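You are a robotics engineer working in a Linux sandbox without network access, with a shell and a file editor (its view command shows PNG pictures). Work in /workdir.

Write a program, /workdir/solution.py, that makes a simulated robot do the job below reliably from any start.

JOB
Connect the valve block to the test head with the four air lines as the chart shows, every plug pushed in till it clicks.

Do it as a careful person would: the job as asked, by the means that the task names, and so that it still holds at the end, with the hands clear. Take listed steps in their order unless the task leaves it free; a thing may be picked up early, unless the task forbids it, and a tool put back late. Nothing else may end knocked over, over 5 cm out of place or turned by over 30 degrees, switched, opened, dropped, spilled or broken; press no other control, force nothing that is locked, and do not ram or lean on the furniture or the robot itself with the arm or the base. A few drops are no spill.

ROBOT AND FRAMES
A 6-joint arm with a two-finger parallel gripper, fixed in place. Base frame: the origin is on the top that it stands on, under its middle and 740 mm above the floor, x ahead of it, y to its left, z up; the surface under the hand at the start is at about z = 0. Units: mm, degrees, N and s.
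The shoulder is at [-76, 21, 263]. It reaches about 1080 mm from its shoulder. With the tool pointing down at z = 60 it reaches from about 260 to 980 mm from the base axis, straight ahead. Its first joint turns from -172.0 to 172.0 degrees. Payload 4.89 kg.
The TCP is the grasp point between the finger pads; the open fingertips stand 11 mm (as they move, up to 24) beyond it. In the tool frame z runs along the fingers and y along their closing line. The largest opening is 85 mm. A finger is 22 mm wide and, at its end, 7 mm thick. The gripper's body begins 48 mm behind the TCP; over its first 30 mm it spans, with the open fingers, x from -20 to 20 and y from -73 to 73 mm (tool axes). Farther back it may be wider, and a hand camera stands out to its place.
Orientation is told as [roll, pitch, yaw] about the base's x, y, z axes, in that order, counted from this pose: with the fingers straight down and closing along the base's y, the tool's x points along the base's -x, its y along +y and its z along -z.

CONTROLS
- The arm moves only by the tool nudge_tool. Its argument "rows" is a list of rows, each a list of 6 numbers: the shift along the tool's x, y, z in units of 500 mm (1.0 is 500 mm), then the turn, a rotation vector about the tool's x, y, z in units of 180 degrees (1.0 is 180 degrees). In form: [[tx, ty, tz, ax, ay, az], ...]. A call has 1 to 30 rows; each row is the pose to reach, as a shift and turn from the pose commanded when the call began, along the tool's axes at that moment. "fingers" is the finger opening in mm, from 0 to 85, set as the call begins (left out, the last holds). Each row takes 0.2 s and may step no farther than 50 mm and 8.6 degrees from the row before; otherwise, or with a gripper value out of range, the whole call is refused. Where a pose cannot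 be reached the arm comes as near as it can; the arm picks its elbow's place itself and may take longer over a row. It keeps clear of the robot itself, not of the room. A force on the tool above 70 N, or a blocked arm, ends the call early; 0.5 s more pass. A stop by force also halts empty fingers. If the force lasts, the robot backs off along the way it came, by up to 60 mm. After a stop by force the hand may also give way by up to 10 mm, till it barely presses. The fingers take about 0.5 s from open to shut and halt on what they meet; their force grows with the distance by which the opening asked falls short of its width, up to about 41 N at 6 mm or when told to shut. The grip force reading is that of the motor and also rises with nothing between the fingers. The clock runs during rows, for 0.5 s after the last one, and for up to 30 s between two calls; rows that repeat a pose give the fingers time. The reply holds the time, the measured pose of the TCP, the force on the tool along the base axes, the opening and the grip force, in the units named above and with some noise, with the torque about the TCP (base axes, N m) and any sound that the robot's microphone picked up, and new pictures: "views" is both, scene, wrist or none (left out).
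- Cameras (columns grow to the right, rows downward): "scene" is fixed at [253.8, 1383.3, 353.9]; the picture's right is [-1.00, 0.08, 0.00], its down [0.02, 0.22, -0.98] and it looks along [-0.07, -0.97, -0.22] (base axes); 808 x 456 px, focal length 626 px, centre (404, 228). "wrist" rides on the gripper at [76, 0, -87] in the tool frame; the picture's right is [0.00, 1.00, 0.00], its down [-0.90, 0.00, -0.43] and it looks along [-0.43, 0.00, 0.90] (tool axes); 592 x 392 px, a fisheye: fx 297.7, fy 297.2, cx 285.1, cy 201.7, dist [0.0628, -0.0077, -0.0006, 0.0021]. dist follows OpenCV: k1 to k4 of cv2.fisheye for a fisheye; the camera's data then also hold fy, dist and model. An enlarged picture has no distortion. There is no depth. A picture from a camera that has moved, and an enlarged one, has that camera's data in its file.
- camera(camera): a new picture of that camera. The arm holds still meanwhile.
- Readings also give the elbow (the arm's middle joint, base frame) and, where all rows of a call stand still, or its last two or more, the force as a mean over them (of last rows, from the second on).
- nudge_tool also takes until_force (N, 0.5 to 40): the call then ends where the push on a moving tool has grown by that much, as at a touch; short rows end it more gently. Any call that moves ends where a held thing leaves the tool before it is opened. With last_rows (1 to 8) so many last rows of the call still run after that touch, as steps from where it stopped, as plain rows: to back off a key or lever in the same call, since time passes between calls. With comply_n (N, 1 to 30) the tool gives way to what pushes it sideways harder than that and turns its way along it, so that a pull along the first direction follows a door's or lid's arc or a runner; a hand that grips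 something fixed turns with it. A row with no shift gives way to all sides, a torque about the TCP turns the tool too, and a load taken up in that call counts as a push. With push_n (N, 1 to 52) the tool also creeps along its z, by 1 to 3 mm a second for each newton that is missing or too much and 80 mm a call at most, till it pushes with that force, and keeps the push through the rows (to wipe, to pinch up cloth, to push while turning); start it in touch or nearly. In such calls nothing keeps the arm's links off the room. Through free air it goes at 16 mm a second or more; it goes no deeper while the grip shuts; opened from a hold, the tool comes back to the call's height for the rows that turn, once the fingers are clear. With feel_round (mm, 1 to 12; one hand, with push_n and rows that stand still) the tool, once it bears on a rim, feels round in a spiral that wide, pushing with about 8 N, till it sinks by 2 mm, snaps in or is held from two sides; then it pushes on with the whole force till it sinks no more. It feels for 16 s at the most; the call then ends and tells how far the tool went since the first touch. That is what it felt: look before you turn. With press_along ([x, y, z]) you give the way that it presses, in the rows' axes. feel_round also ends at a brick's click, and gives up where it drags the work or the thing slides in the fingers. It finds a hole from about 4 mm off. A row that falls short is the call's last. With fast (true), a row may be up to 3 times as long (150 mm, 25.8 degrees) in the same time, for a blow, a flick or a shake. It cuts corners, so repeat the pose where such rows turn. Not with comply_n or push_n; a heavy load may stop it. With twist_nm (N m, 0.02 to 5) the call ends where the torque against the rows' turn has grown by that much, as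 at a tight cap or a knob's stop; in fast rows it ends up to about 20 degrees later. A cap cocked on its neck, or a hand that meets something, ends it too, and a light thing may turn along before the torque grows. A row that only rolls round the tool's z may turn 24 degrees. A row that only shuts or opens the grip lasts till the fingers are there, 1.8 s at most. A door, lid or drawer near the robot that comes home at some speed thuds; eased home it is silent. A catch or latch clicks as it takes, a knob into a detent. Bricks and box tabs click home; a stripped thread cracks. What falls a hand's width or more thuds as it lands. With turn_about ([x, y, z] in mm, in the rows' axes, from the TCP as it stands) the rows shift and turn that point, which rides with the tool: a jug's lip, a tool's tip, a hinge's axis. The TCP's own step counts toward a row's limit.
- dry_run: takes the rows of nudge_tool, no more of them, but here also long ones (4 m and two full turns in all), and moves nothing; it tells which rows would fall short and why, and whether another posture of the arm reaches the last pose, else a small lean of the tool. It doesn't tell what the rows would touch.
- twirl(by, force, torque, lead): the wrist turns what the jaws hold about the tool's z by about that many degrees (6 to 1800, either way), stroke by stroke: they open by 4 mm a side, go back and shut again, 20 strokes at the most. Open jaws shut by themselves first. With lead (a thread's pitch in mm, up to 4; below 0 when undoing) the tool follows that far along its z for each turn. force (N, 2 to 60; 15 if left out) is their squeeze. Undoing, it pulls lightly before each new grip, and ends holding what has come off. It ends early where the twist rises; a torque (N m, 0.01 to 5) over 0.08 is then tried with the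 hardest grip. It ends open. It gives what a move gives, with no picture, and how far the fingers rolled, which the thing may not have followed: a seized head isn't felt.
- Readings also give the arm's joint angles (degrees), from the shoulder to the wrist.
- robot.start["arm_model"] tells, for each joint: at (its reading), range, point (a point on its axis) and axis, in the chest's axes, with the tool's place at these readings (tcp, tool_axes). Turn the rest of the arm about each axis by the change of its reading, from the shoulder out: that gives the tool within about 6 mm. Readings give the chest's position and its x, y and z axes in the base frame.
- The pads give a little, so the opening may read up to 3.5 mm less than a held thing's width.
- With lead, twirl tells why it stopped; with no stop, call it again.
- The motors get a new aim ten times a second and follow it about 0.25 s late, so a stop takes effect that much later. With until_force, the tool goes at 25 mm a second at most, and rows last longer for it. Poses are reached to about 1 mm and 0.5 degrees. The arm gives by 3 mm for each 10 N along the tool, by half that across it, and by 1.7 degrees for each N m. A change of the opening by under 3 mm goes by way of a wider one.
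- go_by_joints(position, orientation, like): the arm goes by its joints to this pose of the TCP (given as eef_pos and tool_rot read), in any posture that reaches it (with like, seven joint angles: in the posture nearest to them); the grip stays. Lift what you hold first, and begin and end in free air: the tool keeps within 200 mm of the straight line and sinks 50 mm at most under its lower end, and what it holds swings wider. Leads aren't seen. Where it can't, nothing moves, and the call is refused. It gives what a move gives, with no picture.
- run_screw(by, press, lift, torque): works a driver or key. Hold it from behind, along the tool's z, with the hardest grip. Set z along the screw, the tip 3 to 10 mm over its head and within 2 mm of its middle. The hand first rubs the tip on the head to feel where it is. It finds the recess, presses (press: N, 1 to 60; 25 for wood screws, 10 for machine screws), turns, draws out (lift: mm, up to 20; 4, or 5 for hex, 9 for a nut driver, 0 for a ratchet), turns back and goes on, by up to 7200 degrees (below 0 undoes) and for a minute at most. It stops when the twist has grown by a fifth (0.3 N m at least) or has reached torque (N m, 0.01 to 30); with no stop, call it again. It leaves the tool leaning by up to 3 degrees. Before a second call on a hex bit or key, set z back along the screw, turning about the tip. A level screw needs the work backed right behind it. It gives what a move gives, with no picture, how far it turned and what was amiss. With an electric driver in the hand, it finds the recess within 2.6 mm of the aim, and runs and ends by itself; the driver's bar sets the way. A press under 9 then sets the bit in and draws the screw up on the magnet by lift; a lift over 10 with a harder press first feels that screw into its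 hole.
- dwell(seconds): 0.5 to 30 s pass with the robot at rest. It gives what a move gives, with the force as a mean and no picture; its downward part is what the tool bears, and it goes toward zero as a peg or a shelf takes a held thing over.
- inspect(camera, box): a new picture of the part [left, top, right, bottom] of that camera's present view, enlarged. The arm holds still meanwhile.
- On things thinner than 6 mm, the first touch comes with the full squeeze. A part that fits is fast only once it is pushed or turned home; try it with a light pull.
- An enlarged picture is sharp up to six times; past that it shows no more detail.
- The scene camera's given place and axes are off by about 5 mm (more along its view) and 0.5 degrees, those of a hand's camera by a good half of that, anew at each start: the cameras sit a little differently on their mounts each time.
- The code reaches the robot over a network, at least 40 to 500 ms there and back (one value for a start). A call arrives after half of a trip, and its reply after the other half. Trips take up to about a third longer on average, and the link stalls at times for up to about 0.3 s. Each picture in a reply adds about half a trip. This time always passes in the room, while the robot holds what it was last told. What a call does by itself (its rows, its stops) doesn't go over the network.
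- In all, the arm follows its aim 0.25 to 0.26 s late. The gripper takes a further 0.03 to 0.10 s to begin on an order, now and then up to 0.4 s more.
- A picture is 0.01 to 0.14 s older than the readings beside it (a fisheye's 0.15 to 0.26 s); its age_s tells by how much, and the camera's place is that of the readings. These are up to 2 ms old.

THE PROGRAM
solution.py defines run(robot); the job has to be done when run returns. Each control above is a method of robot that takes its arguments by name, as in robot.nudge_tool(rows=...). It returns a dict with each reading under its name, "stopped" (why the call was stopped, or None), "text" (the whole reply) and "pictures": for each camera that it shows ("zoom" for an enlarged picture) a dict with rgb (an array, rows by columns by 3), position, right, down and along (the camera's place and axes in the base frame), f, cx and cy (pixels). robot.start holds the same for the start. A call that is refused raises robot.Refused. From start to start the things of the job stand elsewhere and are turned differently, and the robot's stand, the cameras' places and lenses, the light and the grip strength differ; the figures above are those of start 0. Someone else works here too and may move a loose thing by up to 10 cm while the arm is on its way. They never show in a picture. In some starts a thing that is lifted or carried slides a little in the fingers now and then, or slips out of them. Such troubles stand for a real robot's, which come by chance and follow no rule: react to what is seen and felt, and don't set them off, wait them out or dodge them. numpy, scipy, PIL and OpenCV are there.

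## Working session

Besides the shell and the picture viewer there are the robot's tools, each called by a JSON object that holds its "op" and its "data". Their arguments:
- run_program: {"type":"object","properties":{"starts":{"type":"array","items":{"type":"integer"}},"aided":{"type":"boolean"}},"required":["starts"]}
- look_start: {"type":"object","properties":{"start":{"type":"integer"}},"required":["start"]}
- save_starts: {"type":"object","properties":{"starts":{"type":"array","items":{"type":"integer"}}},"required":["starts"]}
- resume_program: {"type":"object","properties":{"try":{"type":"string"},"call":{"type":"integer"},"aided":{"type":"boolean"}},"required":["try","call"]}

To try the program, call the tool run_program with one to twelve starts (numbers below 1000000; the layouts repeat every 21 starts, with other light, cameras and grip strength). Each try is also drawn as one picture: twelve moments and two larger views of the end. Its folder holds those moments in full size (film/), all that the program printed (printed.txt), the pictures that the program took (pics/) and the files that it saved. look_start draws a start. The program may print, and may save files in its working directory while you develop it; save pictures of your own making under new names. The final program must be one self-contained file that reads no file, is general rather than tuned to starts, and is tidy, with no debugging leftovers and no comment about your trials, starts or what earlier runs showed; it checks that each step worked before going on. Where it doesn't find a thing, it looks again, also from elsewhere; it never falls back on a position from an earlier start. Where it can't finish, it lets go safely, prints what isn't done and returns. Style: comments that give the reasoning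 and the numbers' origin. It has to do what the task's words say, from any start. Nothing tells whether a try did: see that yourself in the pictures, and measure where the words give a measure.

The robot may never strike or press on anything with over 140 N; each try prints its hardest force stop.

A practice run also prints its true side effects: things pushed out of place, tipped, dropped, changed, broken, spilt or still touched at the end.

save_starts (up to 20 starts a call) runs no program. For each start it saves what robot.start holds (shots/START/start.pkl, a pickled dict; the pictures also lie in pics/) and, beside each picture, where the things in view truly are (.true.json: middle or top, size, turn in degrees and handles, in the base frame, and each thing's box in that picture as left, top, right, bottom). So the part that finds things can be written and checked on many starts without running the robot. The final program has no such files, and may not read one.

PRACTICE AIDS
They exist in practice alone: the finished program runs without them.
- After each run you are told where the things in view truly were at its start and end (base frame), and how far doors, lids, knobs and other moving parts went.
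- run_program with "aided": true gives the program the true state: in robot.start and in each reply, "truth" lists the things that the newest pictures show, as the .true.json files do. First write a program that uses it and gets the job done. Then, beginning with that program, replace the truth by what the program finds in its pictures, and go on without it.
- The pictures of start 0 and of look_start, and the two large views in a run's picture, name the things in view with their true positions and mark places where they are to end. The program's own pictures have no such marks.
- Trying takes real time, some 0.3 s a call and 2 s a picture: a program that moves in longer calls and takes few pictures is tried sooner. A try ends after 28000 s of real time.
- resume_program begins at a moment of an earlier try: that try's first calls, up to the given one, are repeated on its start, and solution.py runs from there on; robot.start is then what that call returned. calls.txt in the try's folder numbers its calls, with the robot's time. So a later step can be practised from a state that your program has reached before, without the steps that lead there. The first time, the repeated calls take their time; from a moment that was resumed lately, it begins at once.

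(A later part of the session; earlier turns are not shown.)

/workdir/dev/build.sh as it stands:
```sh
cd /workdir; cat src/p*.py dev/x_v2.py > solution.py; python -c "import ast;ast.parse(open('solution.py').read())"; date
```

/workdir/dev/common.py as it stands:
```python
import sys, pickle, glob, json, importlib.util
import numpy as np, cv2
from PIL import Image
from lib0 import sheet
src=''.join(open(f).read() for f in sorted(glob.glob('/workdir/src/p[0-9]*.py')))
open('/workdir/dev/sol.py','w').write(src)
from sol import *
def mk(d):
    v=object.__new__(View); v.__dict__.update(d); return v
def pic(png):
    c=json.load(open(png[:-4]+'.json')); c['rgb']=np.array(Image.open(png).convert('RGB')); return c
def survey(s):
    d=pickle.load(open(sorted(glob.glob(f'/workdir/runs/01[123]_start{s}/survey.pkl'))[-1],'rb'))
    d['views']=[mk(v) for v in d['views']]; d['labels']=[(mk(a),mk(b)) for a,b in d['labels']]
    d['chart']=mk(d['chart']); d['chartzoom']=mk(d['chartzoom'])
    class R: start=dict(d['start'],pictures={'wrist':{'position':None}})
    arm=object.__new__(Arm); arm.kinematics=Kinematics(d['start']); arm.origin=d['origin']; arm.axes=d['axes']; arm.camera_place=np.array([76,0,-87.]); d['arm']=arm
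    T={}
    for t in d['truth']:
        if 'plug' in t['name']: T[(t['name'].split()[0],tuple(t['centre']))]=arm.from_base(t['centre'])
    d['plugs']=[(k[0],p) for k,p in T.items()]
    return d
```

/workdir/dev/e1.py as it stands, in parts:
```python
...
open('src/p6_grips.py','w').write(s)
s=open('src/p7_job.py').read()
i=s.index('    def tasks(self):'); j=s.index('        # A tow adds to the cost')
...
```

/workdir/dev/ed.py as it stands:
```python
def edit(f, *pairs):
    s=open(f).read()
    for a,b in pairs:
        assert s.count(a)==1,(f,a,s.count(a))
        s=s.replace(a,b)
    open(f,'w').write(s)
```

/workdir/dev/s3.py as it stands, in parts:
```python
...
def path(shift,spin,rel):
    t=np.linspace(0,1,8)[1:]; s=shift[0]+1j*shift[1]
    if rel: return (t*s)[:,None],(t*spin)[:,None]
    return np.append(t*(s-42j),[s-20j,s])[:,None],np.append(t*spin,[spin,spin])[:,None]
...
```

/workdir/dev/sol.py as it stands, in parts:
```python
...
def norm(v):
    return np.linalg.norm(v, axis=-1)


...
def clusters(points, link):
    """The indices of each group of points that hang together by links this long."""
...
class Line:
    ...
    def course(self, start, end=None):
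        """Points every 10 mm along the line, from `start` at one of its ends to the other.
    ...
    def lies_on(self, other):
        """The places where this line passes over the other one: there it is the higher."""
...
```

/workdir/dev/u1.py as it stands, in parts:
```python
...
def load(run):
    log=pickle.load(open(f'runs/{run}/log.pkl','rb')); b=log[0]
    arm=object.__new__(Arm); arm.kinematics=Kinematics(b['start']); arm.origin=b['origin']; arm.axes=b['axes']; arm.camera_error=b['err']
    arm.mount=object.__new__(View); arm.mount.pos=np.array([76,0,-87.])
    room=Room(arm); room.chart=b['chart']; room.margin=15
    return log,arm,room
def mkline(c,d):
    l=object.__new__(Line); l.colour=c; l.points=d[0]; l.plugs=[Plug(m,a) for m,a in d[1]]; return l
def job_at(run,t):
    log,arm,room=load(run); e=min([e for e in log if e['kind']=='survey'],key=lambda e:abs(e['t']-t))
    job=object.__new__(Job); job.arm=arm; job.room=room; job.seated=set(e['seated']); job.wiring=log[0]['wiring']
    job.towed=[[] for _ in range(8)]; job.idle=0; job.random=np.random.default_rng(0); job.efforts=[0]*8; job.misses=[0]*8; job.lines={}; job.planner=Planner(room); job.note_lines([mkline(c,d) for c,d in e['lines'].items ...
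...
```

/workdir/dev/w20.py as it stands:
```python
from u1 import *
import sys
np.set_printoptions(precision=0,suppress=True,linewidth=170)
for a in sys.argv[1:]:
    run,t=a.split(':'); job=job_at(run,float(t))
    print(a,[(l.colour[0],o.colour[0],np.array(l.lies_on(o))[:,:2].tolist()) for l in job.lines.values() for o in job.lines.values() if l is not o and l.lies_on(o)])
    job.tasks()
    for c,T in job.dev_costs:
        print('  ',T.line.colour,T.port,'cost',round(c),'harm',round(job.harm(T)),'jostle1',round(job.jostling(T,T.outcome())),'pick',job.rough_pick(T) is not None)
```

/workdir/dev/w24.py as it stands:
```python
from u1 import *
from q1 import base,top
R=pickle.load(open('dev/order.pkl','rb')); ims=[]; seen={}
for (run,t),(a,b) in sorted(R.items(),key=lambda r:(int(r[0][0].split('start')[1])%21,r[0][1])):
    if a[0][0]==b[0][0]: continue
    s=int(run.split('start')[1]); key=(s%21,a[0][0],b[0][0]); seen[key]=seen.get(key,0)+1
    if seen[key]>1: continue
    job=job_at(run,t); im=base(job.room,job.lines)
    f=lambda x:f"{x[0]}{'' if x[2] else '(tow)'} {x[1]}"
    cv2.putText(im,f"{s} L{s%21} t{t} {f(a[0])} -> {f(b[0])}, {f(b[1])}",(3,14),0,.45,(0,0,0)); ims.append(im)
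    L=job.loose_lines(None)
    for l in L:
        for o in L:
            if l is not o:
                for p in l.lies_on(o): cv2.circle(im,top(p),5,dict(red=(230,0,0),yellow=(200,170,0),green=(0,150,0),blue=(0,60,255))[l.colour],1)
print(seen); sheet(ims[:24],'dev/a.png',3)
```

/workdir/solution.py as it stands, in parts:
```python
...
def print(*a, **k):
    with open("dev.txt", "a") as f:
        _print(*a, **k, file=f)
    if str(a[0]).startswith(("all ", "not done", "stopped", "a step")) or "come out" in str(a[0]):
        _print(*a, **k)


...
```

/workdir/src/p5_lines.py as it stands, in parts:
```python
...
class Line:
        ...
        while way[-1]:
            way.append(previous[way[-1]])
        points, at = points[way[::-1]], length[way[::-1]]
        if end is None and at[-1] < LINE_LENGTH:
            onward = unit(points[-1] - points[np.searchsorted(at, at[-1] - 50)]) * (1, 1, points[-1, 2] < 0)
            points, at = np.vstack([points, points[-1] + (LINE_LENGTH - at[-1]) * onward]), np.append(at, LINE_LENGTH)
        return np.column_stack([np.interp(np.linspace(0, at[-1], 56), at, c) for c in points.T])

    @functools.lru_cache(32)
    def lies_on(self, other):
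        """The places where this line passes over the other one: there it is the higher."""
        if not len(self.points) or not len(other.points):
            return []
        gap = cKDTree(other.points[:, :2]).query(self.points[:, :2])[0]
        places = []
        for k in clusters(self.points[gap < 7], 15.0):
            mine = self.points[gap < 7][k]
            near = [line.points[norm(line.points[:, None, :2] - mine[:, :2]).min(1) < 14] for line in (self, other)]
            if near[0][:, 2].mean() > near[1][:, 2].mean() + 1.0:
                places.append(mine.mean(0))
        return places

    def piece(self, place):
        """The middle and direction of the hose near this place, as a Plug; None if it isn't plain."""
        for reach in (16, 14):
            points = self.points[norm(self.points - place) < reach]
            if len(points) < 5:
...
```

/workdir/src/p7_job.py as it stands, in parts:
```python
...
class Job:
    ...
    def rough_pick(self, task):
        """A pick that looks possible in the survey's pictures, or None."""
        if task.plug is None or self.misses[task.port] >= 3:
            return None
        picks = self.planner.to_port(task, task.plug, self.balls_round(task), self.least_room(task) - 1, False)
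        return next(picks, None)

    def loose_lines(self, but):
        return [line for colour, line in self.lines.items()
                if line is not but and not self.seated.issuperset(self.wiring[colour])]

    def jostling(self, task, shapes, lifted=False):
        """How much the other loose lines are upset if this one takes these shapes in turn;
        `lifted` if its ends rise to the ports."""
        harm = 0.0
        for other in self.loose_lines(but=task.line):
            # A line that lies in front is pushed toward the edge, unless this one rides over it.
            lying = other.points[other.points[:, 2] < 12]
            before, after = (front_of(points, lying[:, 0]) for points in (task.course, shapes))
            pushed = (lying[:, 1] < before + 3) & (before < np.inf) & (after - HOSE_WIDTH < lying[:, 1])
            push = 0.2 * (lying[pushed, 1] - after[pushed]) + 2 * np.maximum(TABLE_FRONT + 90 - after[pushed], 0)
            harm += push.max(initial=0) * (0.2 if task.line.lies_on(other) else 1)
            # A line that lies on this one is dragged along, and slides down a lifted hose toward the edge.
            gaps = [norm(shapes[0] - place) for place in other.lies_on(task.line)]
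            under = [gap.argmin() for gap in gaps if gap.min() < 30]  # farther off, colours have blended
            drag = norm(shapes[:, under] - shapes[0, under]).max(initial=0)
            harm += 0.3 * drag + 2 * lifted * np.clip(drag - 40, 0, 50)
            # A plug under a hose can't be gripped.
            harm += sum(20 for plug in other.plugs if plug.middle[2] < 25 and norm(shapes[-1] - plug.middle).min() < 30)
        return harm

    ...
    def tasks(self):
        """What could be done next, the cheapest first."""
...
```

View /workdir/dev/a.png

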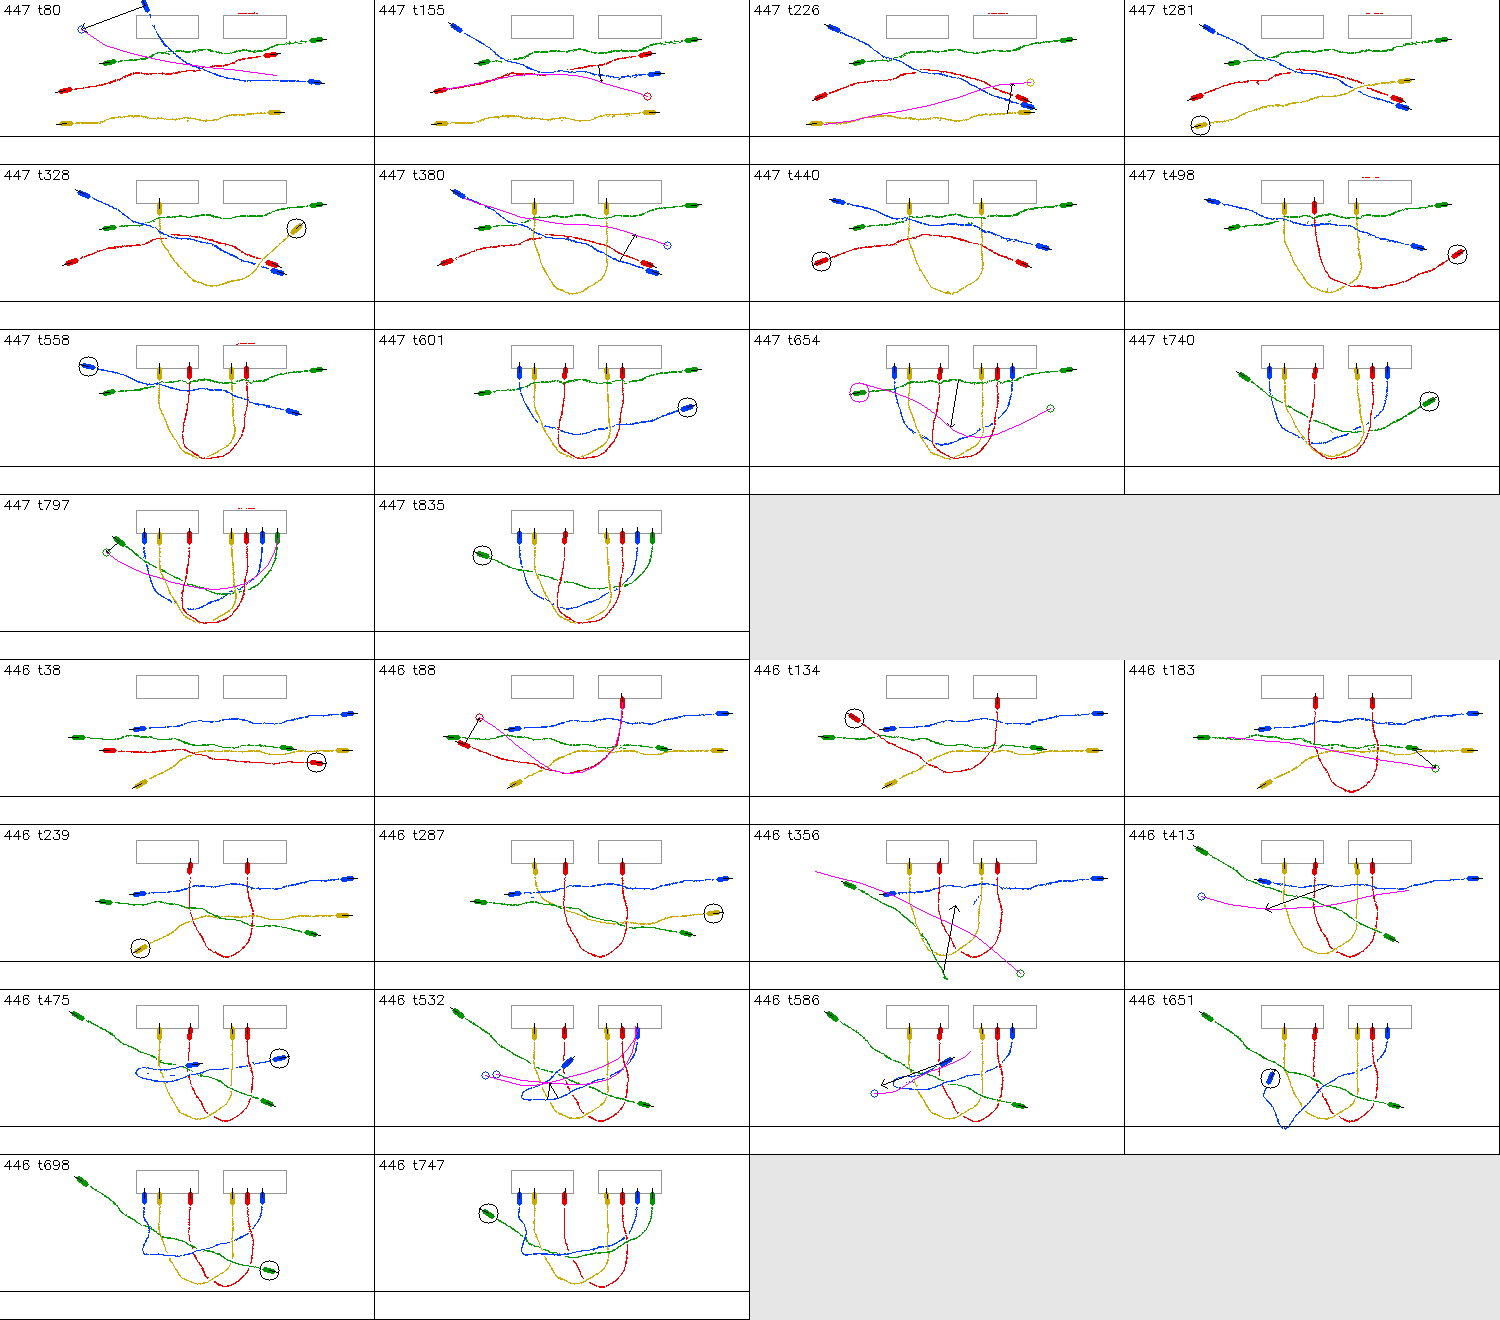

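```bash
cd /workdir; OMP_NUM_THREADS=1 python dev/w20.py 059_start446:183 059_start446:239 059_start446:287 | sed -E 's/([0-9])\.[0-9]{3,}/\1/g' | cut -c1-260; OMP_NUM_THREADS=1 python - <<'EOF'
import sys; sys.path.insert(0,'dev')
from u1 import *
np.set_printoptions(precision=0,suppress=True,linewidth=170)
job=job_at('059_start446',239); g,y=job.lines['green'],job.lines['yellow']
for x in range(60,300,20):
    a=g.points[abs(g.points[:,0]-x)<5]; b=y.points[abs(y.points[:,0]-x)<5]
    print(x,np.round(a.mean(0)[1:],1).tolist() if len(a) else None,np.round(b.mean(0)[1:],1).tolist() if len(b) else None)
EOF
```

```text
059_start446:183 [('r', 'y', [[127, -149], [286, -138]]), ('r', 'g', [[120, -122], [285, -122]]), ('r', 'b', [[119, -65], [271, -62]]), ('g', 'y', [[165, -132], [262, -134]])]
   yellow 1 cost 55 harm 154 jostle1 29 pick True
   yellow 4 cost 251 harm 350 jostle1 47 pick True
   green 2 cost 76 harm 110 jostle1 45 pick True
   green 7 cost 38 harm 32 jostle1 0 pick False
   blue 0 cost 288 harm 306 jostle1 6 pick True
   blue 6 cost 226 harm 245 jostle1 115 pick True
059_start446:239 [('r', 'y', [[119, -119], [127, -150], [283, -165], [285, -137]]), ('r', 'g', [[118, -118], [283, -164]]), ('r', 'b', [[118, -66], [271, -61]]), ('y', 'g', [[110, -117], [286, -166]]), ('g', 'y', [[197, -141]])]
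   yellow 1 cost 83 harm 182 jostle1 10 pick True
   yellow 4 cost 263 harm 362 jostle1 64 pick True
   green 2 cost 144 harm 183 jostle1 51 pick True
   green 7 cost 133 harm 172 jostle1 34 pick True
   blue 0 cost 288 harm 307 jostle1 11 pick True
   blue 6 cost 232 harm 250 jostle1 115 pick True
059_start446:287 [('r', 'y', [[117, -123], [281, -165]]), ('r', 'g', [[117, -120], [281, -167]]), ('r', 'b', [[118, -65], [272, -61]]), ('y', 'r', [[284, -172]]), ('y', 'g', [[94, -111], [125, -124], [284, -172]]), ('y', 'b', [[51, -76]])]
   yellow 4 cost -49 harm 33 jostle1 33 pick True
   green 2 cost 295 harm 333 jostle1 132 pick True
   green 7 cost 259 harm 298 jostle1 60 pick True
   blue 0 cost 288 harm 307 jostle1 10 pick True
   blue 6 cost 231 harm 250 jostle1 104 pick True
60 [-106.4, 3.9] [-190.6, 4.0]
80 [-108.3, 4.1] [-177.5, 3.8]
100 [-113.9, 4.6] [-151.0, 3.7]
120 [-118.7, 4.5] [-142.7, 7.3]
140 [-119.6, 5.0] [-145.5, 4.1]
160 [-124.2, 5.8] [-140.4, 3.7]
180 [-135.1, 6.6] [-142.3, 4.8]
200 [-144.4, 8.0] [-140.2, 4.0]
220 [-148.3, 6.8] [-140.1, 4.2]
240 [-149.7, 5.1] [-142.1, 4.1]
260 [-155.6, 5.3] [-141.9, 3.8]
280 [-163.9, 5.2] [-139.6, 4.8]
```

```bash
cd /workdir; grep -n "^def \|^class \|    def " src/p5_lines.py; sed -n '/^def clusters/,/^$/p' src/p5_lines.py; sed -n '/^class Line/,/def course/p' src/p5_lines.py
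```

```text
20:def ray_depth(origin, rays, boxes):
31:class Sight:
34:    def __init__(self, view, room, pose, gap):
63:    def sees(self, points, pixels):
67:def cloud(sights, colour, room):
105:class Passing:
108:    def __init__(self, origins, rays, middle, axis):
115:    def outside(self, rear, front, radius):
122:def drawn_plug(origins, rays, middle, axis, blur):
133:class Plug:
141:    def frame(self):
145:    def balls(self):
150:    def settled(self):
161:def fit_plug(sights, colour, middle, axis):
181:        def drawn(x):
191:def clusters(points, link):
201:def thinned(points, step):
207:class Line:
210:    def __init__(self, sights, colour, room, near=None):
237:    def balls(self, but=None):
247:    def course(self, start, end=None):
267:    def lies_on(self, other):
280:    def piece(self, place):
295:def slip_seen(view, colour, plug):
def clusters(points, link):
    """The indices of each group of points that hang together by links this long."""
    if not len(points):
        return []
    pairs = cKDTree(points).query_pairs(link, output_type="ndarray")
    graph = coo_matrix((np.ones(len(pairs)), pairs.T), (len(points),) * 2)
    count, labels = connected_components(graph, directed=False)
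    return [np.flatnonzero(labels == k) for k in range(count)]

class Line:
    """One line as some views show it: points along it and its plugs."""

    def __init__(self, sights, colour, room, near=None):
        self.colour, self.points, self.plugs = colour, np.zeros((0, 3)), []
        found = cloud(sights, colour, room)
        # Chance matches are specks, while a line is long; crossings and ferrules leave gaps.
        for link, least in ((9.0, 2.5), (45.0, 40.0)):
            points = found[:, :3]
            keep = [k for k in clusters(points, link) if len(k) > 3 and norm(np.ptp(points[k], axis=0)) > least]
            if not keep:
                return
            found = found[np.concatenate(keep)]
        self.points = thinned(found[:, :3], 3.0)
        thick = found[found[:, 3] > 5.0, :3]
        for k in sorted(clusters(thick, 12.0), key=len, reverse=True)[:5]:
            middle = np.median(thick[k], 0)
            d = norm(self.points - middle)
            hose = self.points[(d > 18) & (d < 42)]
            if len(k) < 3 or (near is not None and norm(middle - near) > 130):
                continue
            if not len(hose) or any(norm(middle - plug.middle) < 22 for plug in self.plugs):
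                continue
            # Its own hose may also pass by the plug: try each piece as the one that enters it.
            fits = [fit_plug(sights, colour, middle, unit(middle - hose[j].mean(0))) for j in clusters(hose, 12.0)[:3]]
            fits = [plug for plug in fits if plug is not None and plug.misfit < 0.25 and plug.views > 1]
            fits = [plug for plug in fits if all(norm(plug.middle - other.middle) > 12 for other in self.plugs)]
            self.plugs += sorted(fits, key=lambda plug: plug.misfit)[:1]
        self.plugs = [plug.settled() for plug in sorted(self.plugs, key=lambda plug: plug.misfit)[:2]]

    def balls(self, but=None):
        """The line as balls (x, y, z, radius); `but` leaves out a plug and the hose just behind it."""
        points = self.points
        for plug in self.plugs:
            local = (points - plug.middle) @ plug.frame
            aside = norm(local[:, 1:] * (1, 0.35)) > 8 - 0.2 * np.minimum(local[:, 0] - FERRULE_END, 0)
            points = points[aside | (local[:, 0] < (-45 if plug is but else FERRULE_END)) | (local[:, 0] > STEM_END)]
        hose = np.column_stack([points, np.full(len(points), HOSE_RADIUS)])
        return np.concatenate([hose] + [plug.balls() for plug in self.plugs if plug is not but])

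    def course(self, start, end=None):
```

```bash
cd /workdir; cat > dev/w25.py <<'EOF'
# crossings: how far is the upper line's piece long, and is it on that line's course?
from u1 import *
from multiprocessing import Pool
def one(f):
    run=f.split('/')[1]; log=pickle.load(open(f,'rb')); out=[]
    if not log or log[0]['kind']!='bench': return out
    job=object.__new__(Job); job.wiring=log[0]['wiring']
    for e in log:
        if e['kind']!='survey': continue
        job.seated=set(e['seated']); L={k:mkline(k,d) for k,d in e['lines'].items()}
        L={k:l for k,l in L.items() if not job.seated.issuperset(job.wiring[k])}
        for k,l in L.items():
            ends=job.ends(l)[:2]
            if len(ends)<2: continue
            c=l.course(*(p for p,_ in ends)); size=np.zeros(len(l.points))
            for idx in clusters(l.points,8.0): size[idx]=norm(np.ptp(l.points[idx],axis=0))
            for o in L.values():
                if o is l: continue
                for p in l.lies_on(o):
                    out.append((run,round(e['t']),k[0],o.colour[0],norm(c-p).min(),size[norm(l.points-p).argmin()]))
    return out
F=sorted(glob.glob('runs/05[02789]*/log.pkl'))
with Pool(2) as p: R=sum(p.map(one,F),[])
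import collections
print(len(R))
for name,g in (('on course',[r for r in R if r[4]<10]),('off course',[r for r in R if r[4]>=10])):
    print(name,len(g),collections.Counter(r[2]+r[3] for r in g).most_common(12))
    print('   piece length',np.histogram([r[5] for r in g],[0,10,15,20,25,30,40,60,100,1000])[0])
EOF
OMP_NUM_THREADS=1 python dev/w25.py
```

```text
1805
on course 1612 [('bg', 293), ('yg', 162), ('br', 149), ('gb', 146), ('rb', 136), ('rg', 133), ('ry', 132), ('gr', 129), ('yb', 121), ('gy', 82), ('by', 71), ('yr', 58)]
   piece length [  22   20   17    5    4    6   22  206 1310]
off course 193 [('yg', 40), ('yr', 40), ('gr', 27), ('bg', 25), ('gb', 20), ('yb', 16), ('gy', 8), ('br', 6), ('by', 5), ('rg', 3), ('ry', 2), ('rb', 1)]
   piece length [70 29 13 18 12 12  0 10 29]
```

```bash
cd /workdir; sed -n 264,279p src/p5_lines.py >/dev/null; python - <<'EOF'
import sys; sys.path.insert(0,'dev')
from ed import edit
edit('src/p5_lines.py',
('''    @functools.lru_cache(32)
    def lies_on(self, other):
        """The places where this line passes over the other one: there it is the higher."""
        if not len(self.points) or not len(other.points):
            return []
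        gap = cKDTree(other.points[:, :2]).query(self.points[:, :2])[0]
        places = []
        for k in clusters(self.points[gap < 7], 15.0):
            mine = self.points[gap < 7][k]
            near = [line.points[norm(line.points[:, None, :2] - mine[:, :2]).min(1) < 14] for line in (self, other)]
''','''    @functools.cached_property
    def solid(self):
        """The points of the longer pieces: where red meets green, say, they blend to specks of yellow."""
        pieces = [self.points[k] for k in clusters(self.points, 8.0)]
        return np.concatenate([np.zeros((0, 3))] + [piece for piece in pieces if norm(np.ptp(piece, axis=0)) > 40])

    @functools.lru_cache(32)
    def lies_on(self, other):
        """The places where this line passes over the other one: there it is the higher."""
        if not len(self.solid) or not len(other.solid):
            return []
        gap = cKDTree(other.solid[:, :2]).query(self.solid[:, :2])[0]
        places = []
        for k in clusters(self.solid[gap < 7], 15.0):
            mine = self.solid[gap < 7][k]
            near = [line.solid[norm(line.solid[:, None, :2] - mine[:, :2]).min(1) < 14] for line in (self, other)]
'''))
edit('src/p7_job.py',
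('''            lying = other.points[other.points[:, 2] < 12]
''','''            lying = other.solid[other.solid[:, 2] < 12]
'''))
EOF
sh dev/build.sh; OMP_NUM_THREADS=1 python dev/w20.py 059_start446:239 | sed -E 's/([0-9])\.[0-9]{3,}/\1/g' | cut -c1-260
cat > dev/w23.py <<'EOF'
# first task with all points and with the solid ones, over logged states
from u1 import *
from multiprocessing import Pool
def one(a):
    run,t=a; jobs=[job_at(run,t) for _ in range(2)]
    for l in jobs[0].lines.values(): l.solid=l.points
    sig=[[(a.colour,b.colour,len(a.lies_on(b))) for a in j.loose_lines(None) for b in j.loose_lines(None) if a is not b] for j in jobs]
    if sig[0]==sig[1]: return None
    out=[]
    for job in jobs:
        T=job.tasks(); c={t.port:round(c) for c,t in job.dev_costs}
        out.append([(t.line.colour[0]+str(t.port),c[t.port],job.rough_pick(t) is not None) for t in T[:3]])
    return (run,round(t)),out
A=[]
for f in sorted(glob.glob('runs/047*/log.pkl')+glob.glob('runs/05[02789]*/log.pkl')):
    run=f.split('/')[1]; log=pickle.load(open(f,'rb'))
    A+=[(run,e['t']) for e in log if e['kind']=='survey' and len(e['seated'])<6]
with Pool(2) as p: R=dict(r for r in p.map(one,A,4) if r)
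pickle.dump(R,open('dev/order.pkl','wb')); print(len(A),len(R))
EOF
rm -f dev/w23.txt; (OMP_NUM_THREADS=1 python dev/w23.py > dev/w23.txt 2>&1 &); for i in $(seq 54); do [ -s dev/w23.txt ] && break; sleep 10; done; cat dev/w23.txt
```

```text
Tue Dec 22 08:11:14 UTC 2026
059_start446:239 [('r', 'y', [[127, -150], [285, -137]]), ('r', 'g', [[118, -118], [283, -164]]), ('r', 'b', [[118, -66], [271, -61]]), ('g', 'y', [[197, -141]])]
   yellow 1 cost 250 harm 349 jostle1 14 pick True
   yellow 4 cost 393 harm 491 jostle1 136 pick True
   green 2 cost 12 harm 50 jostle1 16 pick True
   green 7 cost -7 harm 31 jostle1 22 pick True
   blue 0 cost 288 harm 307 jostle1 6 pick True
   blue 6 cost 227 harm 246 jostle1 115 pick True
621 237
```

```bash
cd /workdir; sed -i 's/ims\[:24\]/ims[:21]/' dev/w24.py; OMP_NUM_THREADS=1 python dev/w24.py
```

```text
{(0, 'b6', 'r5'): 1, (1, 'g7', 'r3'): 2, (5, 'g7', 'y1'): 1, (5, 'y1', 'g7'): 1, (9, 'b6', 'g7'): 1, (9, 'b6', 'b0'): 1, (12, 'r5', 'b0'): 1, (12, 'y1', 'b0'): 1, (12, 'b6', 'r3'): 1, (12, 'r3', 'g7'): 1, (18, 'y4', 'r3'): 1, (19, 'y4', 'g2'): 1, (19, 'y4', 'r3'): 1}
```

View /workdir/dev/a.png

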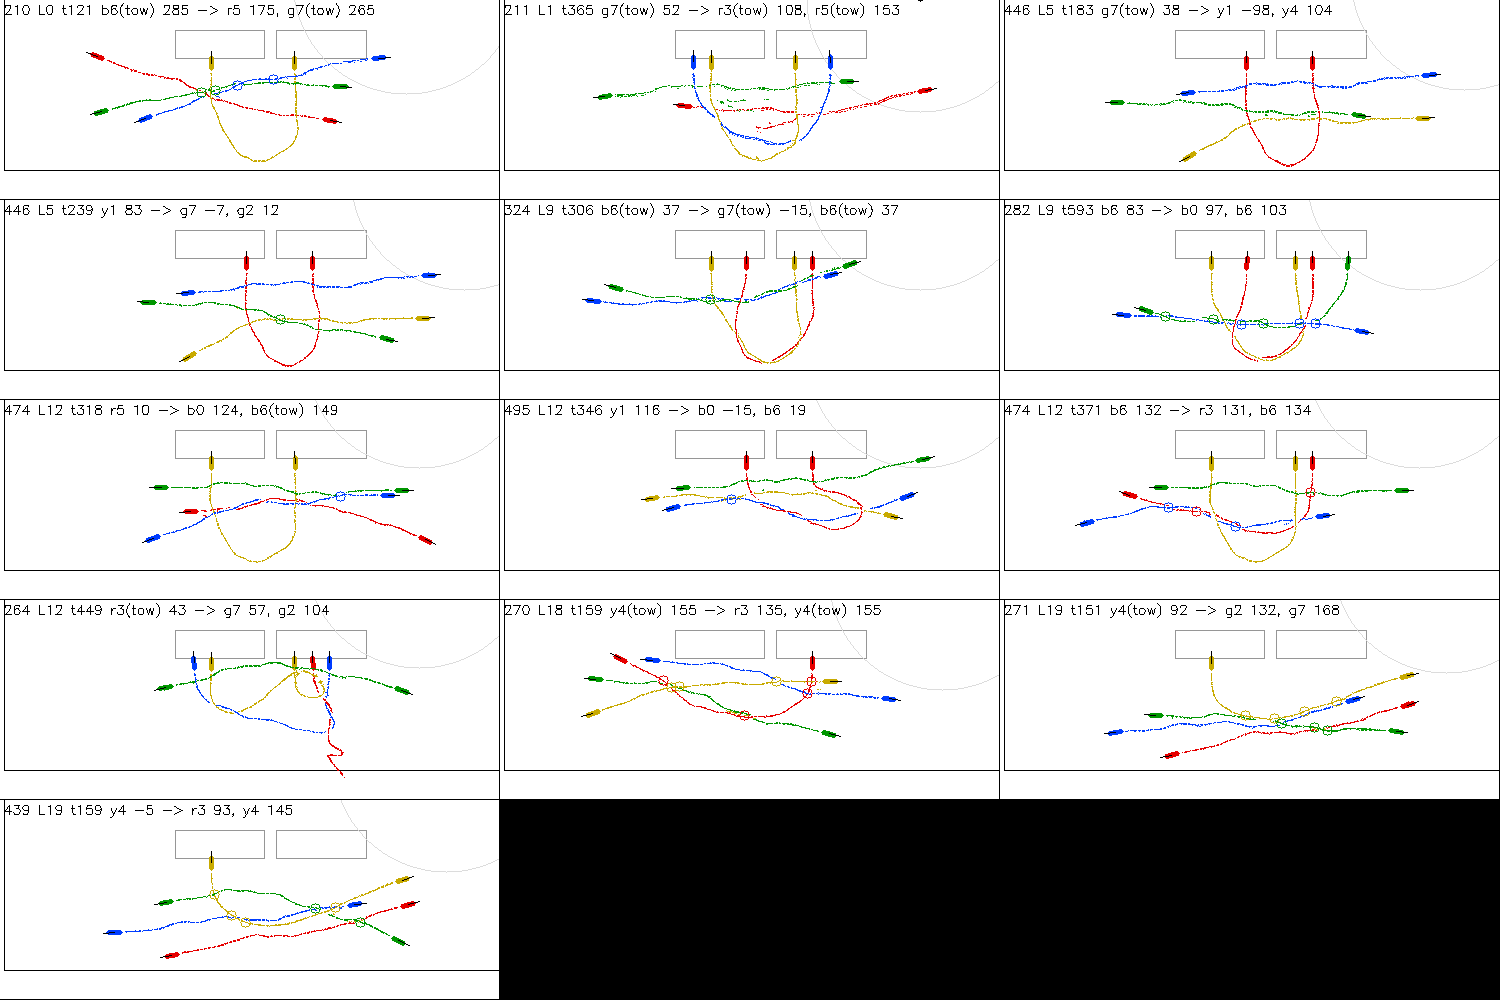

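```bash
cd /workdir; OMP_NUM_THREADS=1 python - <<'EOF'
import sys; sys.path.insert(0,'dev')
from u1 import *
np.set_printoptions(precision=0,suppress=True,linewidth=170)
for run,t,cs in (('058_start474',318,('red','blue')),('050_start324',306,('green','blue')),('058_start439',159,('yellow','red'))):
    job=job_at(run,t); old=job_at(run,t)
    for l in old.lines.values(): l.solid=l.points
    print(run)
    for c in cs:
        l=job.lines[c]; print(' ',c,[(round(l.points[k,0].min()),round(l.points[k,0].max()),round(l.points[k,1].mean())) for k in clusters(l.points,8.0)])
    for j in (old,job): print('  ',[(a[0]+b[0],[p.round().tolist() for p in j.lines[a].lies_on(j.lines[b])]) for a,b in (cs,cs[::-1])])
EOF
```

```text
058_start474
  red [(-14, -1, -124), (19, 29, -122), (22, 29, -133), (39, 66, -119), (75, 81, -116), (98, 257, -103), (265, 506, -142), (522, 535, -189)]
  blue [(-98, -86, -185), (-68, 153, -133), (166, 417, -96), (435, 453, -88)]
   [('rb', [[27.0, -133.0, 43.0]]), ('br', [])]
   [('rb', []), ('br', [])]
050_start324
  green [(-185, -174, -68), (-153, 126, -93), (139, 237, -78), (245, 273, -46), (289, 290, -35), (298, 333, -27), (349, 350, -23), (352, 362, -16)]
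  blue [(-236, -223, -98), (-204, 9, -103), (11, 86, -95), (93, 107, -94), (116, 288, -73), (308, 321, -40)]
   [('gb', [[56.0, -98.0, 9.0]]), ('bg', [[247.0, -56.0, 8.0]])]
   [('gb', [[38.0, -97.0, 10.0]]), ('bg', [])]
058_start439
  yellow [(40, 453, -116), (40, 42, -12), (318, 321, -129), (351, 384, -146), (469, 484, -52)]
  red [(-56, -45, -223), (-26, 365, -182), (382, 464, -126), (481, 481, -112), (486, 495, -107)]
   [('yr', [[370.0, -145.0, 7.0]]), ('ry', [])]
   [('yr', []), ('ry', [])]
```

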